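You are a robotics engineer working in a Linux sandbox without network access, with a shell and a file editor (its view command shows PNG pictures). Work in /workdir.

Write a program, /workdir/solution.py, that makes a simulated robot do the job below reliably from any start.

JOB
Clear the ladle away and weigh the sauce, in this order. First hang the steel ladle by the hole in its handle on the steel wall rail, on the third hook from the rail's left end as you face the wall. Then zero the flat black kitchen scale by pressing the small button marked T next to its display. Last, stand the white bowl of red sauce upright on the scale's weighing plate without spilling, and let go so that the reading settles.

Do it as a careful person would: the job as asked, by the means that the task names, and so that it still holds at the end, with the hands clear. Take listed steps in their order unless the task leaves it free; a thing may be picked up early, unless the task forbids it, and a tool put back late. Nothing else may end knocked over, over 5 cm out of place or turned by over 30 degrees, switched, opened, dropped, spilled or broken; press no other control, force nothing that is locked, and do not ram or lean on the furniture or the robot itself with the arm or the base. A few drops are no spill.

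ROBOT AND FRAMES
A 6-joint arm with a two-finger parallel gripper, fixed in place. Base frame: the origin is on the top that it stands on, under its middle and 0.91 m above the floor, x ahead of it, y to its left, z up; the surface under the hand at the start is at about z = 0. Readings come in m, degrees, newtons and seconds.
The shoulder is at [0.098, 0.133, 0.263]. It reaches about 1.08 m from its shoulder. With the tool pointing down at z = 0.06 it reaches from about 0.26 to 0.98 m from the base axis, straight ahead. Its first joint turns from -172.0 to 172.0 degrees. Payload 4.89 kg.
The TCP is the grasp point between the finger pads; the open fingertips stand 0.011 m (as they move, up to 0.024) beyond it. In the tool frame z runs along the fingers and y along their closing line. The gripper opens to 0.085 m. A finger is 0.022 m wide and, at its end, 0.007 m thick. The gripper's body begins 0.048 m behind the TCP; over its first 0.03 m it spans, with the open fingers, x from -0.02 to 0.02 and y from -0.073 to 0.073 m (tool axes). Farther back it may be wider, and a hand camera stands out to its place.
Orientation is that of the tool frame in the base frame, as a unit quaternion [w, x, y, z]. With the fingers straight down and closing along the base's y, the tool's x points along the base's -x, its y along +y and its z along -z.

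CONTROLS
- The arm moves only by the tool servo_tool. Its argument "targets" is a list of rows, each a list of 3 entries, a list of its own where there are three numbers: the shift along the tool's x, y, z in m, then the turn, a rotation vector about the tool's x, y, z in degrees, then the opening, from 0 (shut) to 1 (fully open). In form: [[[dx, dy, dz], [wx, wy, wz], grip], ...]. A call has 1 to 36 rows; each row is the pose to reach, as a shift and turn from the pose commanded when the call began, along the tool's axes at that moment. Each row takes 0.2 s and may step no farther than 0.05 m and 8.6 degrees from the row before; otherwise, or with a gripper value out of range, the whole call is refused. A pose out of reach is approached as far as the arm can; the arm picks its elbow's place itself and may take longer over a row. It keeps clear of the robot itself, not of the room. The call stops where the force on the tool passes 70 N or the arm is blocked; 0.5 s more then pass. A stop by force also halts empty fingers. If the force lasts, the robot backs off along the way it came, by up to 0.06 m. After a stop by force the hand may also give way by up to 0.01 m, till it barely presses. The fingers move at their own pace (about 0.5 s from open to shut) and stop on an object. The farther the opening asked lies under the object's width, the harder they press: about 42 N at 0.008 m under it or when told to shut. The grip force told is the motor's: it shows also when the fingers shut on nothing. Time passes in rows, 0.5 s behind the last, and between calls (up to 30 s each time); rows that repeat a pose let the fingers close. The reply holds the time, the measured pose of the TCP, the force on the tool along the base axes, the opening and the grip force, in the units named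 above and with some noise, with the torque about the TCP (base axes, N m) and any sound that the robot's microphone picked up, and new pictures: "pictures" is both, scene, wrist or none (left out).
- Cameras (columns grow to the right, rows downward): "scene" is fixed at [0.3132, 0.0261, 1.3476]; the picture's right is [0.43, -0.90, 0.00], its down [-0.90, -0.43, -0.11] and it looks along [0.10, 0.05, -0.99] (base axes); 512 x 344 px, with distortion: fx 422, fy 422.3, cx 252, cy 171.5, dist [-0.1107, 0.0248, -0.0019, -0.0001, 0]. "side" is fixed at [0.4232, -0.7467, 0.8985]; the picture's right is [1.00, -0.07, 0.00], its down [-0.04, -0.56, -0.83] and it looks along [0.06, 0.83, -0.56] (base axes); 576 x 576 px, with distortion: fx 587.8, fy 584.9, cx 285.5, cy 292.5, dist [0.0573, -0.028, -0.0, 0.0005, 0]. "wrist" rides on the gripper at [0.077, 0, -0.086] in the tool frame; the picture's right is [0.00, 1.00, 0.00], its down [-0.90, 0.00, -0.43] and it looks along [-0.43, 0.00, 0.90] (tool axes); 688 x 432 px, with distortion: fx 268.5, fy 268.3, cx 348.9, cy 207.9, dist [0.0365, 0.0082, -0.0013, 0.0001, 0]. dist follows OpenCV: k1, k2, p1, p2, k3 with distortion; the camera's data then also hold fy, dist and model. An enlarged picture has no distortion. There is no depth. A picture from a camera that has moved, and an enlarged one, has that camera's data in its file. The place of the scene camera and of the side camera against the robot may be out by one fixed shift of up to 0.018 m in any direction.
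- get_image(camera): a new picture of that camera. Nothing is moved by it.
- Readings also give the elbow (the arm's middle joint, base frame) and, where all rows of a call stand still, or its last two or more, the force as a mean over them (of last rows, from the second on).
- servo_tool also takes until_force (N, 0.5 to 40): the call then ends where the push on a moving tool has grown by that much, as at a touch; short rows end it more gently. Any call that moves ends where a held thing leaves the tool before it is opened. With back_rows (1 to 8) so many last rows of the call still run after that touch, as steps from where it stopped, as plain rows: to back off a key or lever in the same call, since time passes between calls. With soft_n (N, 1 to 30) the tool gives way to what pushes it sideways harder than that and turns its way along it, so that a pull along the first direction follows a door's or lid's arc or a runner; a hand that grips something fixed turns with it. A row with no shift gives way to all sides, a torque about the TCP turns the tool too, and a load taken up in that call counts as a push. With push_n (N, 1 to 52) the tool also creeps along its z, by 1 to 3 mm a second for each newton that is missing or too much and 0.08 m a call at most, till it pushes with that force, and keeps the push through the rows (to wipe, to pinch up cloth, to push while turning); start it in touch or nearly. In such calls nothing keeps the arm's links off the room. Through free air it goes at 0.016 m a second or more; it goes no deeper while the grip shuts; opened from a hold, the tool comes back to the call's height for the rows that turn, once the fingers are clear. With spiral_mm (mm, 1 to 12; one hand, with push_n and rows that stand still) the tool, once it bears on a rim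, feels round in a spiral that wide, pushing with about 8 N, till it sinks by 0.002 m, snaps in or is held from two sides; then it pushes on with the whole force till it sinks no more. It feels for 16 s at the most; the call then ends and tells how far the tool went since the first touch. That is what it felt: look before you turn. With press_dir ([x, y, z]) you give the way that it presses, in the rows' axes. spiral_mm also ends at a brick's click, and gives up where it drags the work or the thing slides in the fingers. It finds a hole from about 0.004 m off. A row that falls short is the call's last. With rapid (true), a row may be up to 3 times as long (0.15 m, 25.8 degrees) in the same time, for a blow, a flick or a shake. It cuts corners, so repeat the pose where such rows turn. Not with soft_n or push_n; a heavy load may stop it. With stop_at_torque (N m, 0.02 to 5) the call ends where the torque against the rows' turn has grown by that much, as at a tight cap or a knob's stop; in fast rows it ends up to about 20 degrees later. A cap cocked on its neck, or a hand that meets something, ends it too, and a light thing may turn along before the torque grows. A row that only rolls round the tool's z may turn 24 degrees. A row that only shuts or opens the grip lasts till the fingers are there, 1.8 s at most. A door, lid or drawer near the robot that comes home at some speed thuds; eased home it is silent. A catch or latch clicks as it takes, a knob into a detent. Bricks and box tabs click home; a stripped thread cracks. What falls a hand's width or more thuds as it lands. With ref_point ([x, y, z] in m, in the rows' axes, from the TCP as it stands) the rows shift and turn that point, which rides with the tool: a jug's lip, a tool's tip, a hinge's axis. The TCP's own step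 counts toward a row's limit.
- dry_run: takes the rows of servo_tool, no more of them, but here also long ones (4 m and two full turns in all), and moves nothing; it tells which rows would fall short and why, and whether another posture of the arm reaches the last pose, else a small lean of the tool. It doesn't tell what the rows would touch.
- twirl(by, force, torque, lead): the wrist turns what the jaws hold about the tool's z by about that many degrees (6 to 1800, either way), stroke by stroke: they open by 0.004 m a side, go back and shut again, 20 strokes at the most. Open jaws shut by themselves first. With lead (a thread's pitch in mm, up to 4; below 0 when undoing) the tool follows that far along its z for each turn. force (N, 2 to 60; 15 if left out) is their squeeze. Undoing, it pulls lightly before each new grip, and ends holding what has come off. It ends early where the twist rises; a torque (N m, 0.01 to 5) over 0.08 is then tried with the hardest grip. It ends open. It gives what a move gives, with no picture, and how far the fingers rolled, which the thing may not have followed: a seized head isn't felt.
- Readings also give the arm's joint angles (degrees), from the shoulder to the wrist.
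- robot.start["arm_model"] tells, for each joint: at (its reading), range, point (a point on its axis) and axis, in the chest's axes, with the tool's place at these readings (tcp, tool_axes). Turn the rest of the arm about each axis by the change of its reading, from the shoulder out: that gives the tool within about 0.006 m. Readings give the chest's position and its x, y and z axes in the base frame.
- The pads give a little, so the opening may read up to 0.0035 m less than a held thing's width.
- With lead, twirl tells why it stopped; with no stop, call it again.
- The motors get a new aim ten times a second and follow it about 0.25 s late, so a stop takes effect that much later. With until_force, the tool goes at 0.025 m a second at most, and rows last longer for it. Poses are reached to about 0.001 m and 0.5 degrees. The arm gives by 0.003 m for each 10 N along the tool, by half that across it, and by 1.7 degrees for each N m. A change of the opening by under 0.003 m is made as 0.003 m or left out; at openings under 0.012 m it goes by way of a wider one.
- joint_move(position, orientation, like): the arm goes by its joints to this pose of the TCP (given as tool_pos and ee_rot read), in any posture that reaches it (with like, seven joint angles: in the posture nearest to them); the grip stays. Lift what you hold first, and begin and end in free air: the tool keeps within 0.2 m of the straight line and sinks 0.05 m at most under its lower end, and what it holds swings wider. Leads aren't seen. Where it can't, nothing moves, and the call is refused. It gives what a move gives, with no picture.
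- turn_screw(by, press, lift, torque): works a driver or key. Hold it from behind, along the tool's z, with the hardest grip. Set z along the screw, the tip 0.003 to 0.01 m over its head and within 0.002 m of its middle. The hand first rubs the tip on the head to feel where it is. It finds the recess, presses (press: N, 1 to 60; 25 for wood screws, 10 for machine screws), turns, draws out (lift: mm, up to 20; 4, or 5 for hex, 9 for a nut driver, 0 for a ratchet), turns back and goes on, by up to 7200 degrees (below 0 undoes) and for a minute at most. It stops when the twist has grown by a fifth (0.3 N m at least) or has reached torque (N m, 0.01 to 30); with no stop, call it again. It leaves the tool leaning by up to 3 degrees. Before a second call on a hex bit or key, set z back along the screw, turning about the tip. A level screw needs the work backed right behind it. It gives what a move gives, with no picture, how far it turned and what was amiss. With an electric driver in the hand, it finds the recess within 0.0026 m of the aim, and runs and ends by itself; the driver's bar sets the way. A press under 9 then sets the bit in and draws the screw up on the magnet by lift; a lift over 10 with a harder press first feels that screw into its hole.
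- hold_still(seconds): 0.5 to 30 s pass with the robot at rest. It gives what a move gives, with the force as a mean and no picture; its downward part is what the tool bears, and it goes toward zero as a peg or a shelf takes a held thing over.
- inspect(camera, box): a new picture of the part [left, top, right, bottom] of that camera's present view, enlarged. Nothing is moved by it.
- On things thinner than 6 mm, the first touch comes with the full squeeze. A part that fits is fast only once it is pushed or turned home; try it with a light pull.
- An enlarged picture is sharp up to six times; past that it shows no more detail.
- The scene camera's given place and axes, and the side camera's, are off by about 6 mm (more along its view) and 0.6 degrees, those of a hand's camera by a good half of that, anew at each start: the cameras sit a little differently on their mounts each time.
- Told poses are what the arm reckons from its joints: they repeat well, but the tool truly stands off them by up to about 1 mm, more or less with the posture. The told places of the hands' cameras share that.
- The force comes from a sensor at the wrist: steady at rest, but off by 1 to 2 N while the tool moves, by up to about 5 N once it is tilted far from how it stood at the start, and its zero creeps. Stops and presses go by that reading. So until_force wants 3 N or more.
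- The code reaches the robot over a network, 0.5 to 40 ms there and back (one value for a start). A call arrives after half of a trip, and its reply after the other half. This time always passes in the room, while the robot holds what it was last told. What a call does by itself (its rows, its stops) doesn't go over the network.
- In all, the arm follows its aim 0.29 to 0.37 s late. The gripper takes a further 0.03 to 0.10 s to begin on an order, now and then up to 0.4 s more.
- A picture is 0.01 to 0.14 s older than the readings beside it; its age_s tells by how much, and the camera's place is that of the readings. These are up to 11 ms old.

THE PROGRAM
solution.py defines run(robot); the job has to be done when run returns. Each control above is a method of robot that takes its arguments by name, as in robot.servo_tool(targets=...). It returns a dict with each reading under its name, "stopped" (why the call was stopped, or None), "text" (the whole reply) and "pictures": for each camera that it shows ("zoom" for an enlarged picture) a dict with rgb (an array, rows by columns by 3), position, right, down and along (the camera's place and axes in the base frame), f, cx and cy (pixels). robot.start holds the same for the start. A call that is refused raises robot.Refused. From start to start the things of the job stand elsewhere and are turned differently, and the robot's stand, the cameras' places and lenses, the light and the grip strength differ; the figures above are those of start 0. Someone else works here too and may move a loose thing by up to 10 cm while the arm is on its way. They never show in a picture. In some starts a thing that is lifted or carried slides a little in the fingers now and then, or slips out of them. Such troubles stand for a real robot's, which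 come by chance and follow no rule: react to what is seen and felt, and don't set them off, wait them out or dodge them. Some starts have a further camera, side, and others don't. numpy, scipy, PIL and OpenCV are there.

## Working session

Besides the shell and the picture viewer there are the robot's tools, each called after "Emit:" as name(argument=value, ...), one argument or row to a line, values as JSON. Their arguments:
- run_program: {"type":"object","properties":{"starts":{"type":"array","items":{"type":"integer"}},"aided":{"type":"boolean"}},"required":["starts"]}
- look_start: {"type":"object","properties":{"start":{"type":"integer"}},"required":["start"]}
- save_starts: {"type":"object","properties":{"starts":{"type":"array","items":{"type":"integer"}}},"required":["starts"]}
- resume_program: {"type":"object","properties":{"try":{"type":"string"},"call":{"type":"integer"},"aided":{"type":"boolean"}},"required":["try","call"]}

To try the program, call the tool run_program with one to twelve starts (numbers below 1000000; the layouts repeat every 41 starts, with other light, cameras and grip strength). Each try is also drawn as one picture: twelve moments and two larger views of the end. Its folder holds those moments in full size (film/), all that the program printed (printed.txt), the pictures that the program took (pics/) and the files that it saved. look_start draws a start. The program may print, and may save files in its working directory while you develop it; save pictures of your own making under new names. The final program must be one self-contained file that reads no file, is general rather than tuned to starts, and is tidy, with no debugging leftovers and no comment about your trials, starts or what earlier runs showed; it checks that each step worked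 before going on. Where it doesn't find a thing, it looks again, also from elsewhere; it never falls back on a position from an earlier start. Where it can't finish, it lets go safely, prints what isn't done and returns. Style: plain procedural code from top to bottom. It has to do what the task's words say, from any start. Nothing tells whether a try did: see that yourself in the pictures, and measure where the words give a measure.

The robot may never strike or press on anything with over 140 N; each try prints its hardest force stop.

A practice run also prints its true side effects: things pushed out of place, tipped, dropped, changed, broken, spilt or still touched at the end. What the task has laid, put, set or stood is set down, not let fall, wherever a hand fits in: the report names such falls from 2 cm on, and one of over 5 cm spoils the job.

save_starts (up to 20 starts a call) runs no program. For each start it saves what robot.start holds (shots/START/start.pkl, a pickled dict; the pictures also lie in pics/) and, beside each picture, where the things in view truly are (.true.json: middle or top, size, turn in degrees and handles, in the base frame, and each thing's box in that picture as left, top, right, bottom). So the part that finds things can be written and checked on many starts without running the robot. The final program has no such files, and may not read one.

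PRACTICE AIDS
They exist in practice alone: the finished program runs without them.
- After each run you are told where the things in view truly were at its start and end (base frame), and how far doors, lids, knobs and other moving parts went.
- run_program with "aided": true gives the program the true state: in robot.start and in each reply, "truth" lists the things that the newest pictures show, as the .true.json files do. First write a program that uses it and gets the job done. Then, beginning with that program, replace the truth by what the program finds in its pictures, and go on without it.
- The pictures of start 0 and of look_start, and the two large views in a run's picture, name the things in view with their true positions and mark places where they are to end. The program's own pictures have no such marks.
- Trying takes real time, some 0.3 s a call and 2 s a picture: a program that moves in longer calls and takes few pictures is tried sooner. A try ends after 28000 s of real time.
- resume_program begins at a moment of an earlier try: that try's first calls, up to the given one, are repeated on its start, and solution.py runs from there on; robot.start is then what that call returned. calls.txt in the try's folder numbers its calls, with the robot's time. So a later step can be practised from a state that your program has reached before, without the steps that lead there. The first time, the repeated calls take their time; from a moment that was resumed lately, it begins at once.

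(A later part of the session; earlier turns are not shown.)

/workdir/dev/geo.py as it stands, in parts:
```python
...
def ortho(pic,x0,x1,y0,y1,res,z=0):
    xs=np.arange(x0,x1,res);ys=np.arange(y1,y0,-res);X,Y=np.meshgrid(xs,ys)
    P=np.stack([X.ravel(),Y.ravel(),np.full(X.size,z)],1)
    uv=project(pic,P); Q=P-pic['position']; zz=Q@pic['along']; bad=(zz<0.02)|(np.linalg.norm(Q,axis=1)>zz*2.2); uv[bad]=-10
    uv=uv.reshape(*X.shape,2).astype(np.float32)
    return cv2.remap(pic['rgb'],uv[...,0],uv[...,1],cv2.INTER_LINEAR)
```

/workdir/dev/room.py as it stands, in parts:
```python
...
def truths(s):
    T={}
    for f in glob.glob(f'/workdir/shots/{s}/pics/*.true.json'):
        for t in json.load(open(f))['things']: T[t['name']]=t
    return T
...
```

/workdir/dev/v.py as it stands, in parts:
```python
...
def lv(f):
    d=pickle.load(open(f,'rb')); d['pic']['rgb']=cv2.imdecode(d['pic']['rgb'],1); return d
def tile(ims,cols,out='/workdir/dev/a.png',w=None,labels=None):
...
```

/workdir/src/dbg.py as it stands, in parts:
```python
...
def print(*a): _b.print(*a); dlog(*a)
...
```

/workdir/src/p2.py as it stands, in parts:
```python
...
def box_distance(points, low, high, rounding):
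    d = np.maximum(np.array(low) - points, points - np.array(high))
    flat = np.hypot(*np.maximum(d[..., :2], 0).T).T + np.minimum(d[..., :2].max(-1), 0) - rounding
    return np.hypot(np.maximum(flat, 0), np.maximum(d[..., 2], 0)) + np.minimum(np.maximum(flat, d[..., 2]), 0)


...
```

```bash
cd /workdir && ls . src dev runs && cat src/p1.py src/p2.py
```

```text
.:
dev
pics
runs
shots
solution.py
src
start0

dev:
a.png
b.png
b1z.png
bs.png
e1.py
e2.py
e3.py
e4.py
e5.py
e6.py
e7.py
geo.py
hk_b.png
hk_c.png
kin.py
lib.py
m_scene.png
m_side.png
m_wrist.png
mk.sh
mont.py
room.py
sim.py
summ.py
t1.py
t2.py
t3.py
t4.py
t5.py
t6.py
tile.py
v.py

runs:
002_start1
005_start7
006_start7
007_start7
007_start9
008_start9
009_start9
010_start9
011_start9
012_start33
013_start33
014_start33
015_start33
016_start0
016_start12
016_start18
016_start2
016_start27
016_start31

src:
dbg.py
e8.py
e9.py
p1.py
p2.py
"""Hang the ladle on the third hook, zero the scale, and stand the bowl of sauce on it.

Places are in metres along the room's axes: the base frame, turned so that x runs along
the wall to the right and y points into it. Angles are in degrees. Things are found by
fitting their outlines to the edges in the wrist camera's pictures.
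"""
from types import SimpleNamespace

import cv2
import numpy as np
from scipy.spatial.transform import Rotation

X, Y, Z = np.eye(3)

# The arm and its hand.
HUB = np.array([0.06, 0.0, 0.263])
UPPER_ARM, FOREARM, WRIST_OFFSET, WRIST_DROP, HAND_LENGTH = 0.425, 0.392, 0.134, 0.1, 0.242
JOINT_LOW = np.array([-170, -90, 8, -64, 8, -172])
JOINT_HIGH = np.array([170, 110, 157, 270, 165, 172])
CAMERA = np.array([0.077, 0.0, -0.086])
FULL_OPENING = 0.085
FINGERTIP = 0.0245
MARGIN = 0.025

# What is known at present: the robot's last reply, the room, and the things found in it.
S = SimpleNamespace()


class Trouble(Exception):
    """A step that could not be done."""


# ---------------------------------------------------------------- geometry

def unit(v):
    return v / (np.linalg.norm(v, axis=-1, keepdims=True) + 1e-12)


def turn(axis, degrees):
    """Rotation matrices about one axis, for one angle or an array of them."""
    return Rotation.from_rotvec(np.radians(degrees)[..., None] * axis).as_matrix()


def heading(degrees):
    return turn(Z, degrees)[..., 0]


def frame(z, x_hint):
    """The tool's axes, with the fingers along z and the camera on the side of x_hint."""
    z = unit(z)
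    x = unit(x_hint - z * (x_hint @ z))
    return np.column_stack([x, np.cross(z, x), z])


def flat_distance(a, b):
    return np.linalg.norm((a - b)[..., :2], axis=-1)


# ---------------------------------------------------------------- the arm's model

def forward(q):
    """Key points of the arm and the tool's pose, for rows of six joint angles."""
    q1, q2, q3, q4, q5, q6 = np.radians(np.atleast_2d(q)).T[:, :, None]
    out = (np.cos(q1) * X + np.sin(q1) * Y) @ S.axes
    side = np.cross(Z, out)
    hub = HUB @ S.axes + 0 * out
    elbow = hub + UPPER_ARM * (np.sin(q2) * out + np.cos(q2) * Z)
    wrist = elbow + FOREARM * (np.sin(q2 + q3) * out + np.cos(q2 + q3) * Z)
    link = np.cos(q2 + q3 - q4) * out - np.sin(q2 + q3 - q4) * Z
    centre = wrist + WRIST_OFFSET * side + WRIST_DROP * link
    z = np.cos(q5) * side - np.sin(q5) * np.cross(link, side)
    x = -np.cos(q6) * link - np.sin(q6) * np.cross(z, link)
    return SimpleNamespace(hub=hub, side=side, elbow=elbow, wrist=wrist, link=link, centre=centre,
                           p=centre + HAND_LENGTH * z, R=np.stack([x, np.cross(z, x), z], -1))


def inverse(p, R):
    """Joint angles for rows of tool poses, facing forward with the elbow up; NaN if there are none."""
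    R = S.axes @ R.reshape(-1, 3, 3)
    x, z = R[..., 0], R[..., 2]
    v = np.atleast_2d(p) @ S.axes.T - HAND_LENGTH * z - HUB
    radius = np.hypot(v[:, 0], v[:, 1])
    q1 = np.arctan2(v[:, 1], v[:, 0]) - np.arcsin(WRIST_OFFSET / np.maximum(radius, WRIST_OFFSET))
    out = heading(np.degrees(q1))
    side = np.cross(Z, out)
    link = unit(np.cross(z, side))
    w = v - WRIST_DROP * link
    reach, height = np.sum(w * out, 1), w[:, 2]
    bend = (reach ** 2 + height ** 2 - UPPER_ARM ** 2 - FOREARM ** 2) / (2 * UPPER_ARM * FOREARM)
    q3 = np.arccos(np.clip(bend, -1, 1))
    q2 = np.arctan2(reach, height) - np.arctan2(FOREARM * np.sin(q3), UPPER_ARM + FOREARM * np.cos(q3))
    q4 = q2 + q3 - np.arctan2(-link[:, 2], np.sum(link * out, 1))
    q5 = np.arccos(np.clip(np.sum(z * side, 1), -1, 1))
    q6 = np.arctan2(np.sum(x * np.cross(link, z), 1), -np.sum(x * link, 1))
    q = np.degrees(np.column_stack([q1, q2, q3, q4, q5, q6]))
    q[:, 3] = (q[:, 3] + 77) % 360 - 77
    q[(radius < WRIST_OFFSET + 0.02) | np.any((q < JOINT_LOW) | (q > JOINT_HIGH), 1)] = np.nan
    return q


def spheres(q, opening, load):
    """The arm as spheres: centres, radii and the part that each belongs to."""
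    a = forward(q)
    w = opening / 2
    links = [('shoulder', a.hub, a.hub + 0.15 * a.side, 0.062, 4),
             ('upper arm', 0.8 * a.hub + 0.2 * a.elbow + 0.138 * a.side, a.elbow + 0.138 * a.side, 0.048, 9),
             ('elbow', a.elbow + 0.01 * a.side, a.elbow + 0.16 * a.side, 0.066, 4),
             ('forearm', a.elbow, a.wrist, 0.044, 11),
             ('wrist', a.wrist - 0.015 * a.side, a.wrist + WRIST_OFFSET * a.side, 0.048, 5),
             ('wrist', a.centre - 0.125 * a.link, a.centre + 0.01 * a.link, 0.048, 5)]
    balls = [(part, c, r) for part, start, end, r, n in links for c in np.linspace(start, end, n)]
    hand = [('wrist', (0, 0, -0.27), 0.05), ('hand', (0.081, 0, -0.097), 0.022),
            ('hand', (0.05, 0, -0.115), 0.015), ('hand', (-0.043, 0, -0.11), 0.028)]
    hand += [('hand', (0, 0, z), 0.043) for z in np.linspace(-0.24, -0.09, 6)]
    for s in (-1, 1):
        hand += [('finger', (0, s * (w + 0.004), 0.012), 0.013), ('finger', (0, s * (w + 0.008), -0.012), 0.014),
                 ('hand', (0, s * (0.8 * w + 0.022), -0.038), 0.018), ('hand', (0, s * (0.4 * w + 0.036), -0.066), 0.022)]
    hand += [('load', c, r) for c, r in load]
    balls += [(part, a.p + a.R @ np.array(c), r) for part, c, r in hand]
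    parts, centres, radii = zip(*balls)
    return np.stack(centres, 1), np.array(radii), np.array(parts)


def keep_out():
    """Upright boxes with rounded corners (low corner, high corner, rounding) that the arm avoids.

    The furniture is placed by the wall and the rail. Until the rail is found, it is taken
    to begin as near to the robot as it can.
    """
    x, y, far = 0.31 if S.hook is None else S.hook[0], S.wall, 3.0
    boxes = {'counter': ((-far, -far, -far), (far, far, 0), 0),
             'wall': ((-far, y, -far), (far, far, far), 0),
             'cupboard': ((x + 0.05, y - 0.335, 0.6), (far, far, far), 0),
             'knobs': ((x + 0.38, y - 0.375, 0.68), (far, far, 0.76), 0),
             'rail': ((x - 0.26, y - 0.078, 0.51), (far, far, 0.585), 0),
             'shelf': ((-far, y - 0.22, 0.78), (x - 0.3, far, 0.84), 0),
             'bracket': ((-far, y - 0.07, 0.66), (x - 0.38, far, 0.8), 0),
             'bottles': ((-far, y - 0.14, 0), (x - 0.2, far, 0.27), 0),
             'blender': ((x + 0.4, y - 0.142, 0), (x + 0.46, y - 0.142, 0.39), 0.09),
             'mixer': ((x + 0.61, y - 0.48, 0), (far, far, 0.36), 0)}
    boxes.update(S.loose)
    return boxes


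def box_distance(points, low, high, rounding):
    d = np.maximum(np.array(low) - points, points - np.array(high))
    flat = np.hypot(*np.maximum(d[..., :2], 0).T).T + np.minimum(d[..., :2].max(-1), 0) - rounding
    return np.hypot(np.maximum(flat, 0), np.maximum(d[..., 2], 0)) + np.minimum(np.maximum(flat, d[..., 2]), 0)


def stand_distance(points):
    """Distance to the robot's plate, column and camera pole."""
    points = points @ S.axes.T
    return np.min([box_distance(points, (-0.13, -0.2, 0), (0.165, 0.2, 0.04), 0),
                   box_distance(points, (HUB[0], 0, 0), (HUB[0], 0, 0.33), 0.072),
                   box_distance(points, (-0.085, -0.15, 0), (-0.085, -0.15, 1.5), 0.035)], 0)


def clearance(q, touch=(), opening=None, load=None):
    """The arm's least distance to the room and to itself; fingers and load may meet the things in touch."""
    q = np.atleast_2d(q)
    opening = S.reply['width'] if opening is None else opening
    centres, radii, parts = spheres(np.nan_to_num(q), opening, S.load if load is None else load)
    outer = np.isin(parts, ('wrist', 'hand', 'finger', 'load'))
    gaps = [np.where(parts != 'shoulder', stand_distance(centres) - radii + 0.03 * ~outer, 1)]
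    for name, box in keep_out().items():
        exempt = np.isin(parts, ('finger', 'load')) & (name in touch)
        exempt |= np.isin(parts, ('shoulder', 'upper arm')) & (name == 'bottles')
        gaps.append(np.where(exempt, 1, box_distance(centres, *box) - radii))
    for these, those in ((outer, np.isin(parts, ('shoulder', 'upper arm'))),
                         (np.isin(parts, ('hand', 'finger', 'load')), np.isin(parts, ('elbow', 'forearm')))):
        between = np.linalg.norm(centres[:, these, None] - centres[:, None, those], axis=-1)
        gaps.append((between - radii[those]).min(2) - radii[these] + 0.01)
    return np.where(np.isnan(q[:, 0]), -1.0, np.hstack(gaps).min(1))


def line_joints(p0, R0, p1, R1):
    """Joint angles along a straight move of the tool; NaN where the arm cannot follow."""
    spin = Rotation.from_matrix(R0.T @ R1).as_rotvec()
    n = int(max(np.linalg.norm(p1 - p0) / 0.02, np.linalg.norm(spin) / 0.08)) + 2
    share = np.linspace(0, 1, n)[:, None]
    q = inverse(p0 + share * (p1 - p0), R0 @ Rotation.from_rotvec(share * spin).as_matrix())
    q[1:][np.abs(np.diff(q, axis=0)).max(1) > 25] = np.nan
    return q


def plan(start, goal):
    """Joint waypoints from start to goal that keep clear of the room, or None."""
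    at_ends = np.minimum(clearance([start, goal]), MARGIN) - 0.003

    def free(a, b):
        q = np.linspace(a, b, int(np.abs(b - a).max() / 2.5) + 2)
        ramps = at_ends + 0.001 * np.abs(q[:, None] - np.array([start, goal]))[..., :5].max(2)
        return np.all(clearance(q) >= np.minimum(ramps.min(1), MARGIN))

    def branch(tree, i):
        return [] if i is None else branch(tree, tree[i][1]) + [tree[i][0]]

    def nearest(tree, q):
        return int(np.argmin([np.sum((node - q) ** 2) for node, _ in tree]))

    path = [start, goal] if free(start, goal) else None
    trees = [[(start, None)], [(goal, None)]]
    for k in range(0 if path else 2500):
        grown, other = trees[k % 2], trees[1 - k % 2]
        aim = start + S.random.random() * (goal - start) + S.random.normal(size=6) * min(15 + k / 8, 70)
        i = nearest(grown, aim)
        step = np.clip(aim, JOINT_LOW, JOINT_HIGH) - grown[i][0]
        new = grown[i][0] + step * min(1, 25 / (np.abs(step).max() + 1e-9))
        if free(grown[i][0], new):
            grown.append((new, i))
            j = nearest(other, new)
            if free(new, other[j][0]):
                path = branch(grown, len(grown) - 1) + branch(other, j)[::-1]
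                path = path[::-1] if k % 2 else path
                break
    if path is None:
        return None
    short, i = [start], 0
    while i < len(path) - 1:
        i = next(j for j in range(len(path) - 1, i, -1) if j == i + 1 or free(path[i], path[j]))
        short.append(path[i])
    return short


# ---------------------------------------------------------------- moving

def pose():
    w, x, y, z = S.reply['ee_rot']
    return np.array(S.reply['tool_pos']) @ S.axes, S.axes.T @ Rotation.from_quat([x, y, z, w]).as_matrix()


def joints():
    return np.delete(np.array(S.reply['joint angles'], float), 2)


def straight(p, R=None, step=0.03, feel=None):
    """Move the tool along a line, ending early at a touch of `feel` newtons. True if it got there."""
    for _ in range(6):
        p0, R0 = pose()
        shift = R0.T @ (p - p0)
        spin = np.zeros(3) if R is None else Rotation.from_matrix(R0.T @ R).as_rotvec(degrees=True)
        n = int(max(np.linalg.norm(shift) / step, np.linalg.norm(spin) / min(7, 300 * step))) + 1
        rows = [[(shift * k / n).tolist(), (spin * k / n).tolist(), S.grip] for k in range(1, min(n, 35) + 1)]
        options = {'targets': rows, 'until_force': feel} if feel else {'targets': rows + rows[-1:]}
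        S.reply = S.robot.servo_tool(**options)
        if S.reply['stopped'] or n <= 35:
            break
    return not S.reply['stopped'] and np.linalg.norm(pose()[0] - p) < 0.005


def set_grip(opening):
    """Set the fingers to an opening in metres, and give the opening that they come to."""
    S.grip = opening / FULL_OPENING
    S.reply = S.robot.servo_tool(targets=[[[0, 0, 0], [0, 0, 0], S.grip]] * 3)
    return S.reply['width']


def rest(seconds=0.5):
    """Stand still, and give the upward force on the tool."""
    S.reply = S.robot.hold_still(seconds=seconds)
    return S.reply['force'][2]


def travel(p, R):
    """Go to a pose through free air. True if the tool got there."""
    goal = inverse(p, R)[0]
    path = None if np.isnan(goal[0]) else plan(joints(), goal)
    if path is None:
        return False
    for a, b in zip(path, path[1:]):
        for q in np.linspace(a, b, int((np.abs(b - a) / [35, 35, 35, 60, 60, 120]).max()) + 2)[1:]:
            arm = forward(q)
            x, y, z, w = Rotation.from_matrix(S.axes @ arm.R[0]).as_quat().tolist()
            try:
                S.reply = S.robot.joint_move(position=(S.axes @ arm.p[0]).tolist(), orientation=[w, x, y, z],
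                                             like=np.insert(q, 2, 0).tolist())
            except S.robot.Refused:
                return False
            if S.reply['stopped']:
                return False
    return np.linalg.norm(pose()[0] - p) < 0.01
```

```bash
cd /workdir && cat src/e8.py src/dbg.py dev/v.py dev/sim.py dev/geo.py dev/room.py
```

```text
def view_pose(camera, target, up):
    R = frame(target - camera, up) @ turn(Y, 13.0)
    return camera - R @ CAMERA, R
def run(robot):
    S.robot, S.reply, S.grip, S.load, S.loose, S.hook = robot, robot.start, 1.0, [], {}, None
    S.random = np.random.default_rng(0)
    T = {t['name']: t for t in robot.start['truth']}
    S.axes = turn(Z, T['kitchen scale pan']['yaw']); H = np.array(T['third utensil rail hook']['top']) @ S.axes
    S.wall = H[1] + 0.058
    p, R = pose()
    out = np.array([min(p[0], 0.36), min(p[1], S.wall - 0.42), p[2]])
    q = line_joints(p, R, out, R)
    if np.abs(q[0] - joints()).max() < 3 and not np.isnan(q).any(): straight(out)
    else: dlog('no retreat')
    for x in (0.34, 0.42):
        ok = travel(np.array([x, S.wall - 0.27, 0.485]), frame(Y + 0.08 * Z, Z)); dlog('rail', ok, clearance(joints()))
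        robot.get_image(camera='wrist')
    S.hook = H; O = H * [1, 1, 0]
    for c, t in (((0.1, -0.55, 0.5), (0.1, -0.27, 0)), ((0.3, -0.5, 0.42), (0.33, -0.33, 0)), ((0.04, -0.27, 0.36), (0.02, -0.17, 0))):
        p, R = view_pose(O + c, O + t, Y); dlog('survey', clearance(inverse(p, R)), travel(p, R))
        T.update({t['name']: t for t in robot.get_image(camera='wrist')['truth']})
    L = np.array(T['sauce ladle']['centre']) @ S.axes; G = np.array(T['sauce ladle']['handles'][0]) @ S.axes
    d = unit((L - G) * [1, 1, 0])
    for h in (0.17, 0.11):
        c = [(G + h * Z, frame(-Z, s * d)) for s in (-1, 1)]
        cl = [clearance(inverse(*k))[0] for k in c]; dlog('ladle', cl)
        if max(cl) > 0.005:
            travel(*c[0 if cl[0] > 0.02 else int(np.argmax(cl))]); robot.get_image(camera='wrist')
    for name, h in (('small bowl', 0.2), ('kitchen scale tare button', 0.13)):
        G = np.array(T[name]['centre']) @ S.axes
        if clearance(inverse(G + h * Z, frame(-Z, Y)))[0] > 0.005:
            travel(G + h * Z, frame(-Z, Y)); robot.get_image(camera='wrist')
    dlog({k: v for k, v in T.items() if 'spray' in k})


# ======== development wrapper ========
import pickle as _pk, time as _tm
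_run = run
import builtins as _b
_log = open('log.txt', 'w', buffering=1)
def dlog(*a): _b.print(*a, file=_log)
def print(*a): _b.print(*a); dlog(*a)
class _Spy:
    def __init__(s, r): s.r = r; s.start = r.start; s.Refused = r.Refused; s.n = 0
    def __getattr__(s, name):
        def f(**k):
            try: out = getattr(s.r, name)(**k)
            except s.r.Refused as e:
                dlog('  REFUSED', name, e); raise
            if name in ('get_image', 'inspect'):
                s.n += 1
                import inspect as _i
                who = '>'.join(fr.function for fr in _i.stack()[1:5][::-1] if fr.function not in ('run', 'picture','<module>','_run_code','<listcomp>'))
                pic = list(out['pictures'].values())[0]
                d = dict(pic); d['rgb'] = cv2.imencode('.png', pic['rgb'])[1]
                _pk.dump(dict(pic=d, r={a: b for a, b in S.reply.items() if a != 'pictures'}, truth=out.get('truth'), who=who,
                              S={a: b for a, b in vars(S).items() if a not in ('robot', 'reply', 'random')}), open('v%02d.pkl' % s.n, 'wb'))
                dlog('  pic', s.n, who)
            else:
                dlog('  %s t=%.0f' % (name[:5], out['time']), np.round(np.array(out['tool_pos']) @ getattr(S,'axes',np.eye(3)), 3), np.round(out['joint angles']).astype(int), 'w', out['width'], 'F', out['force'], (out['stopped'] or '')[:110], [l for l in out['text'].split('\n') if l.startswith('heard')] or '')
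            return out
        return f
def run(robot):
    np.set_printoptions(precision=4, suppress=True, linewidth=200)
    _run(_Spy(robot))
import sys,pickle,cv2,numpy as np,glob,json,os
from PIL import Image
np.set_printoptions(precision=4,suppress=True,linewidth=200)
def lv(f):
    d=pickle.load(open(f,'rb')); d['pic']['rgb']=cv2.imdecode(d['pic']['rgb'],1); return d
def tile(ims,cols,out='/workdir/dev/a.png',w=None,labels=None):
    ims=[np.ascontiguousarray(i) for i in ims]
    if w: ims=[cv2.resize(i,(w,int(i.shape[0]*w/i.shape[1])),interpolation=cv2.INTER_AREA) for i in ims]
    H=max(i.shape[0] for i in ims);W=max(i.shape[1] for i in ims)
    M=np.zeros((H*((len(ims)+cols-1)//cols),W*cols,3),np.uint8)
    for k,i in enumerate(ims):
        if labels: cv2.putText(i,str(labels[k]),(3,13),0,0.45,(0,255,0))
        M[(k//cols)*H:(k//cols)*H+i.shape[0],(k%cols)*W:(k%cols)*W+i.shape[1]]=i
    Image.fromarray(M).save(out)
if __name__=='__main__':
    cols=int(sys.argv[1]); fs=sys.argv[2:]
    tile([lv(f)['pic']['rgb'] for f in fs],cols,w=min(688,1400//cols),labels=[f[-22:-4] for f in fs])
"""kinematic stand-in for checking the planner offline"""
import sys; sys.path.insert(0,'/workdir/dev')
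from room import truths, load
import numpy as np, time
from scipy.spatial.transform import Rotation
class Fake:
    class Refused(Exception): pass
    def __init__(s,n,G):
        s.start=load(f'/workdir/shots/{n}/start.pkl'); s.start['truth']=list(truths(n).values()); s.G=G; s.r=dict(s.start); s.calls=0; s.sweep=0
    def put(s,q):
        G=s.G; a=G['forward'](q); A=G['S'].axes; x,y,z,w=Rotation.from_matrix(A@a.R[0]).as_quat()
        s.sweep+=np.abs(np.delete(s.r['joint angles'],2)-q)[:5].max()
        s.r=dict(s.r,tool_pos=A@a.p[0],ee_rot=[w,x,y,z],stopped=None); s.r['joint angles']=np.insert(q,2,0); s.calls+=1; return s.r
    def joint_move(s,position,orientation,like): return s.put(np.delete(like,2))
    def servo_tool(s,targets,**k):
        p,R=s.G['pose'](); d,w,g=targets[-1]; q=s.G['inverse'](p+R@d,R@Rotation.from_rotvec(w,degrees=True).as_matrix())[0]
        assert not np.isnan(q[0]); s.r['width']=g*0.085; return s.put(q)
    def get_image(s,camera): return s.r
    def hold_still(s,seconds): return s.r
if __name__=='__main__':
    G={}; exec(''.join(open('/workdir/src/'+f).read() for f in ('p1.py','p2.py','e8.py')),G)
    G['print']=lambda *a: print(*[np.round(x,3) if isinstance(x,(list,np.ndarray)) else x for x in a],end=' | ')
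    for n in range(41):
        f=Fake(n,G); t=time.time(); print(n,end=': '); G['run'](f); print(f.calls,round(f.sweep),round(time.time()-t,1))
import sys; sys.path.insert(0,'/workdir/dev')
from lib import *
np.set_printoptions(precision=4,suppress=True,linewidth=200)
def load(f): return pickle.load(open(f,'rb'))
def rays(pic,uv):
    uv=np.array(uv,float).reshape(-1,1,2)
    K=np.array([[pic['f'],0,pic['cx']],[0,pic.get('fy',pic['f']),pic['cy']],[0,0,1]])
    n=cv2.undistortPoints(uv,K,np.array(pic['dist'],float) if pic.get('dist') is not None else None).reshape(-1,2)
    d=n[:,:1]*pic['right']+n[:,1:]*pic['down']+pic['along']
    return d/np.linalg.norm(d,axis=1,keepdims=True)
def onz(pic,uv,z=0):
    d=rays(pic,uv); return pic['position']+d*((z-pic['position'][2])/d[:,2:])
def tri(obs):
    A=np.zeros((3,3));b=np.zeros(3)
    for pic,uv in obs:
        d=rays(pic,uv)[0];M=np.eye(3)-np.outer(d,d);A+=M;b+=M@pic['position']
    P=np.linalg.solve(A,b)
    return P,[np.round(project(p,P)[0]-uv,1) for p,uv in obs]
def ortho(pic,x0,x1,y0,y1,res,z=0):
    xs=np.arange(x0,x1,res);ys=np.arange(y1,y0,-res);X,Y=np.meshgrid(xs,ys)
    P=np.stack([X.ravel(),Y.ravel(),np.full(X.size,z)],1)
    uv=project(pic,P); Q=P-pic['position']; zz=Q@pic['along']; bad=(zz<0.02)|(np.linalg.norm(Q,axis=1)>zz*2.2); uv[bad]=-10
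    uv=uv.reshape(*X.shape,2).astype(np.float32)
    return cv2.remap(pic['rgb'],uv[...,0],uv[...,1],cv2.INTER_LINEAR)
import sys; sys.path.insert(0,'/workdir/dev')
from geo import *
import glob,time
def truths(s):
    T={}
    for f in glob.glob(f'/workdir/shots/{s}/pics/*.true.json'):
        for t in json.load(open(f))['things']: T[t['name']]=t
    return T
def true_room(s):
    T=truths(s); th=np.radians(T['kitchen scale pan']['yaw']); H=np.array(T['third utensil rail hook']['top']); return th,H
def find_counter(pics):
    res=0.005; half=1.1; n=int(2*half/res)
    votes=np.zeros((720,n*2))
    for pic in pics:
        im=ortho(pic,-half,half,-half,half,res).astype(np.float32)
        ok=cv2.erode((im.max(2)>35).astype(np.uint8),np.ones((7,7)))>0
        im=cv2.GaussianBlur(im,(0,0),1.2)+4
        red=np.log(im[...,0]/im[...,2])
        gx=-cv2.Sobel(red,cv2.CV_32F,1,0)/8; gy=cv2.Sobel(red,cv2.CV_32F,0,1)/8
        g=np.hypot(gx,gy); i,j=np.nonzero(ok&(g>0.02))
        x=-half+j*res;y=half-i*res; w=np.minimum(g[i,j],0.06)/0.06
        a=np.round(np.degrees(np.arctan2(gy[i,j],gx[i,j]))*2).astype(int)
        for k in range(-24,25):
            b=(a+k)%720; an=np.radians(b/2)
            np.add.at(votes,(b,np.round((x*np.cos(an)+y*np.sin(an))/res).astype(int)+n),w)
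    votes=cv2.GaussianBlur(votes,(0,0),sigmaX=1.2,sigmaY=0.5)
    D=int(round(0.62/res))
    front=np.roll(votes,D,1)
    sc=np.sqrt(votes)+np.sqrt(front); sc[:,:n+20]=0; sc[:,n+D:]=0
    b,c=np.unravel_index(sc.argmax(),sc.shape)
    s2=sc.copy(); s2[np.ix_(np.arange(b-16,b+17)%720,np.arange(c-12,c+13))]=0
    return b/2,(c-n)*res,sc.max(),s2.max(),votes[b,c],front[b,c]
if __name__=='__main__':
  for s in range(41):
    d=load(f'shots/{s}/start.pkl'); th,H=true_room(s); nrm=np.array([-np.sin(th),np.cos(th),0])
    t=time.time()
    o=[]
    for cams in (['wrist'],['wrist','scene']):
        a,c,*r=find_counter([d['pictures'][c] for c in cams]); o+=[a-90-np.degrees(th),(c-H@nrm)*1000,*r]
    print(s,np.round(o,1),round(time.time()-t,1))
```

```bash
cd /workdir && cat dev/lib.py; cat src/e9.py | head -40; python dev/v.py 3 runs/016_start0/v0[1-9].pkl; python - <<'E'
import sys; sys.path.insert(0,'dev')
from room import *
T=truths(0)
for k,v in T.items(): print(k,{a:b for a,b in v.items() if a not in('name','box')})
E
```

```text
import numpy as np, cv2, pickle, json
from scipy.spatial.transform import Rotation as Rot
from PIL import Image
S={}
def pose(r):
    w,x,y,z=r['ee_rot']; return np.array(r['tool_pos'],float), Rot.from_quat([x,y,z,w]).as_matrix()
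def unit(v):
    v=np.array(v,float); return v/np.linalg.norm(v)
def frame(z,xhint):
    z=unit(z); x=np.array(xhint,float); x=unit(x-z*(x@z)); return np.column_stack([x,np.cross(z,x),z])
def go(robot,p,R=None,grip=None,step=0.04,turn=7.5,**kw):
    p0,R0=pose(S['r'])
    if R is None: R=R0
    if grip is None: grip=S.get('grip',1.0)
    S['grip']=grip
    d=R0.T@(np.array(p,float)-p0); w=Rot.from_matrix(R0.T@R).as_rotvec(degrees=True)
    n=max(1,int(np.ceil(max(np.linalg.norm(d)/step,np.linalg.norm(w)/turn))))
    if n>34:
        rows=[[list(map(float,d*k/n)),list(map(float,w*k/n)),grip] for k in range(1,35)]
        S['r']=robot.servo_tool(targets=rows,**kw)
        if S['r']['stopped']: print('STOP',S['r']['stopped']); return S['r']
        return go(robot,p,R,grip,step,turn,**kw)
    rows=[[list(map(float,d*k/n)),list(map(float,w*k/n)),grip] for k in range(1,n+1)]
    if 'until_force' not in kw: rows.append(rows[-1])
    S['r']=r=robot.servo_tool(targets=rows,**kw)
    p1,R1=pose(r)
    print('go',np.round(p,4),'err mm',np.round((p1-p)*1000,1),'deg',np.round(Rot.from_matrix(R1.T@R).magnitude()*57.3,2),'q',r['joint angles'],'F',r['force'],'w',r['width'],'stop',r['stopped'])
    return r
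def project(pic,P):
    P=np.atleast_2d(P)-pic['position']
    x=P@pic['right'];y=P@pic['down'];z=P@pic['along']
    x=x/z;y=y/z
    if pic.get('dist') is not None:
        k1,k2,p1,p2,k3=pic['dist']; r2=x*x+y*y; g=1+k1*r2+k2*r2*r2+k3*r2**3
        x,y=x*g+2*p1*x*y+p2*(r2+2*x*x), y*g+p1*(r2+2*y*y)+2*p2*x*y
    return np.column_stack([pic['cx']+pic['f']*x,pic['cy']+pic.get('fy',pic['f'])*y])
def save(name,pic):
    pickle.dump({'pic':pic,'r':{k:v for k,v in S['r'].items() if k!='pictures'}},open(name+'.pkl','wb'))
    Image.fromarray(pic['rgb']).save(name+'.png')
def shot(robot,name,cam='wrist'):
    r=robot.get_image(camera=cam); pic=r['pictures'][cam]; save(name,pic); return pic
def zoom(robot,name,pic,P,half,cam='wrist'):
    u,v=project(pic,P)[0]; h,w=pic['rgb'].shape[:2]
    box=[max(0,int(u-half)),max(0,int(v-half)),min(w,int(u+half)),min(h,int(v+half))]
    r=robot.inspect(camera=cam,box=box); z=r['pictures']['zoom']; save(name,z)
    print(name,box,{k:(v if k!='rgb' else v.shape) for k,v in z.items()})
    return z
def truth(r,name):
    for t in r['truth']:
        if t['name']==name: return t

def run(robot):
    S.robot, S.reply, S.grip, S.load, S.loose, S.hook = robot, robot.start, 1.0, [], {}, None
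    S.axes=np.eye(3); p,R=pose()
    for q in ([155,-62,86,24,90,155],[148,-59,79,20,90,148],[142,-57,74,17,90,142],[136,-56,72,16,90,136],[130,-56,70,14,90,130],[124,-56,68,12,90,124],[118,-56,66,10,90,118],[110,-56,66,10,90,110]):
        a=forward(np.array(q,float)); ok=straight(a.p[0],a.R[0],step=0.015); print(q,ok,S.reply['text'].split('\n')[-1])
        if not ok: break
    pic=robot.get_image(camera='scene')
    robot.inspect(camera='scene',box=[30,170,200,330])
    robot.inspect(camera='side',box=[10,300,200,490])
sauce ladle {'centre': [0.304, 0.253, 0.03], 'size': [0.201, 0.056, 0.059], 'yaw': -149.0, 'tilt': 0, 'foot_top_z': [0.0, 0.059], 'handles': [[0.338, 0.272, 0.019]]}
third utensil rail hook {'top': [0.4, 0.289, 0.515], 'size': [0.008, 0.015], 'yaw': 0.0}
kitchen scale tare button {'centre': [0.805, -0.123, 0.019], 'handles': [[0.805, -0.123, 0.021]], 'moves': 'slides', 'axis': [0.0, 0.0, -1.0], 'now': -0.0, 'shut_open': [0.0, 0.002]}
small bowl {'centre': [0.344, -0.048, 0.034], 'size': [0.15, 0.148, 0.068], 'yaw': 156.0, 'tilt': 0, 'foot_top_z': [0.0, 0.068]}
kitchen scale pan {'top': [0.75, -0.019, 0.018], 'size': [0.146, 0.14], 'yaw': 0.0}
left wall cupboard door {'centre': [0.65, 0.027, 0.969], 'handles': [[0.814, -0.006, 0.72]], 'moves': 'turns', 'axis': [0.0, 0.0, -1.0], 'pivot': [0.452, 0.018, 0.97], 'now': 0.0, 'shut_open': [0.0, 108.0]}
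```

View /workdir/dev/a.png

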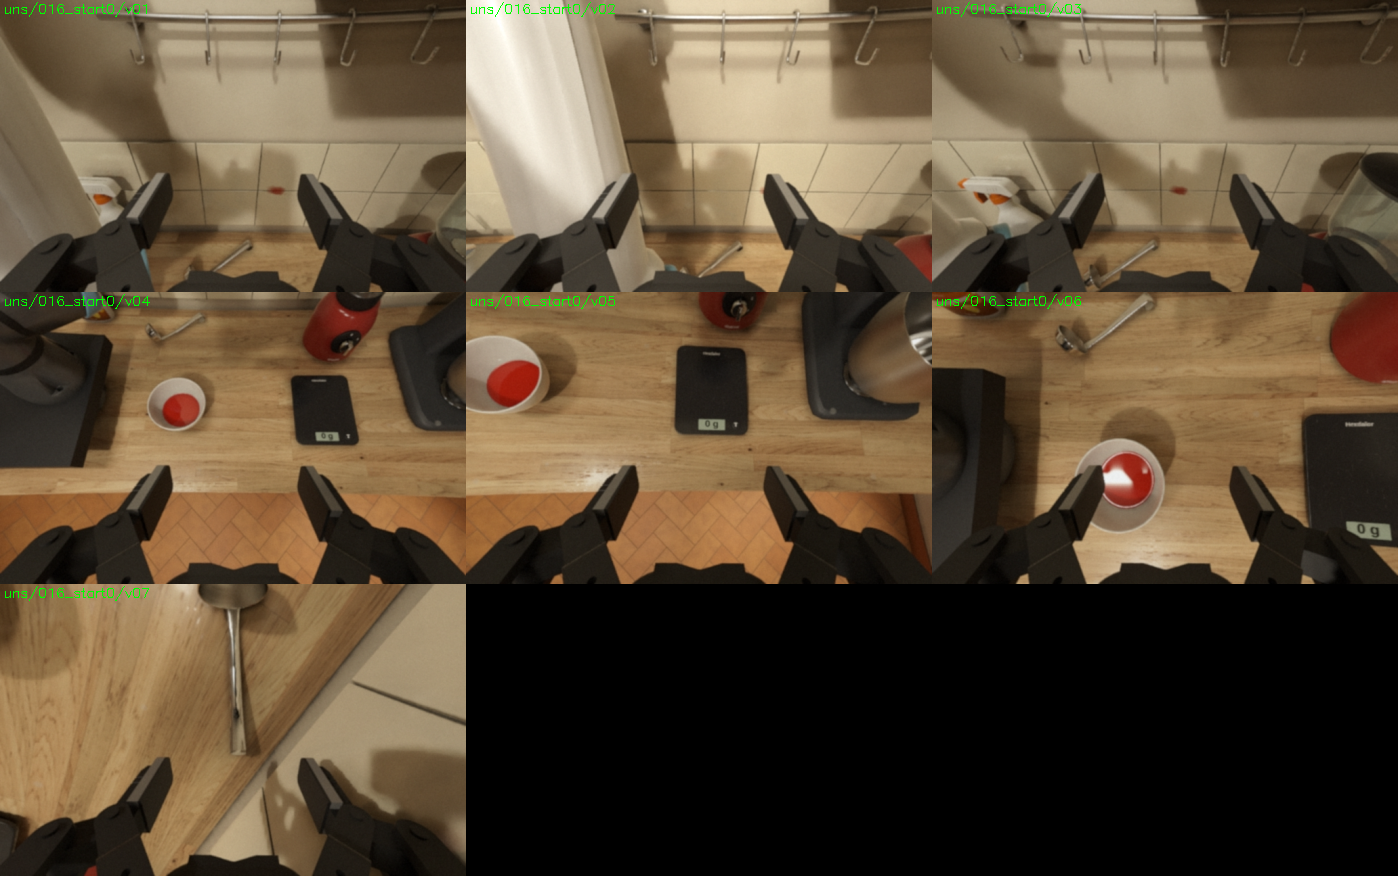

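```bash
cd /workdir && python - <<'E'
import sys; sys.path.insert(0,'dev')
from v import *; from geo import *
ims=[]
for s in (0,12,27,18):
  for k in (4,):
    d=lv(f'runs/016_start{s}/v0{k}.pkl'); pic=d['pic']
    im=ortho(pic,-0.25,0.35,-0.35,0.3,0.001,z=0.1)
    im=np.clip(im.astype(float)**0.6*9,0,255).astype(np.uint8)
    for x in np.arange(-0.2,0.35,0.1): cv2.line(im,(int((x+.25)*1000),0),(int((x+.25)*1000),650),(0,255,0) if abs(x)>0.01 else (255,0,0),1)
    for y in np.arange(-0.3,0.3,0.1): cv2.line(im,(0,int((.3-y)*1000)),(600,int((.3-y)*1000)),(0,255,0) if abs(y)>0.01 else (255,0,0),1)
    ims.append(im)
tile(ims,4,w=350)
E
```

```text
(no output)
```

View /workdir/dev/a.png

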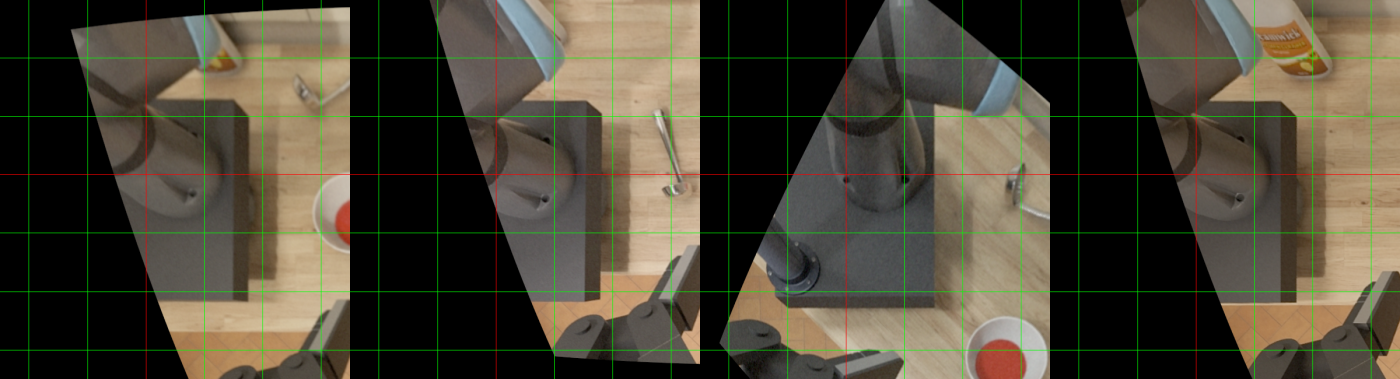

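```bash
cd /workdir && python - <<'E'
s=open('src/p2.py').read()
s=s.replace("box_distance(points, (-0.13, -0.2, 0), (0.165, 0.2, 0.04), 0)","box_distance(points, (-0.125, -0.215, 0), (0.152, 0.13, 0.1), 0)")
s=s.replace("box_distance(points, (-0.085, -0.15, 0), (-0.085, -0.15, 1.5), 0.035)","box_distance(points, (-0.087, -0.16, 0), (-0.087, -0.16, 1.2), 0.03)")
open('src/p2.py','w').write(s)
E
cat src/p1.py src/p2.py src/e8.py src/dbg.py > solution.py
```

```text
(no output)
```

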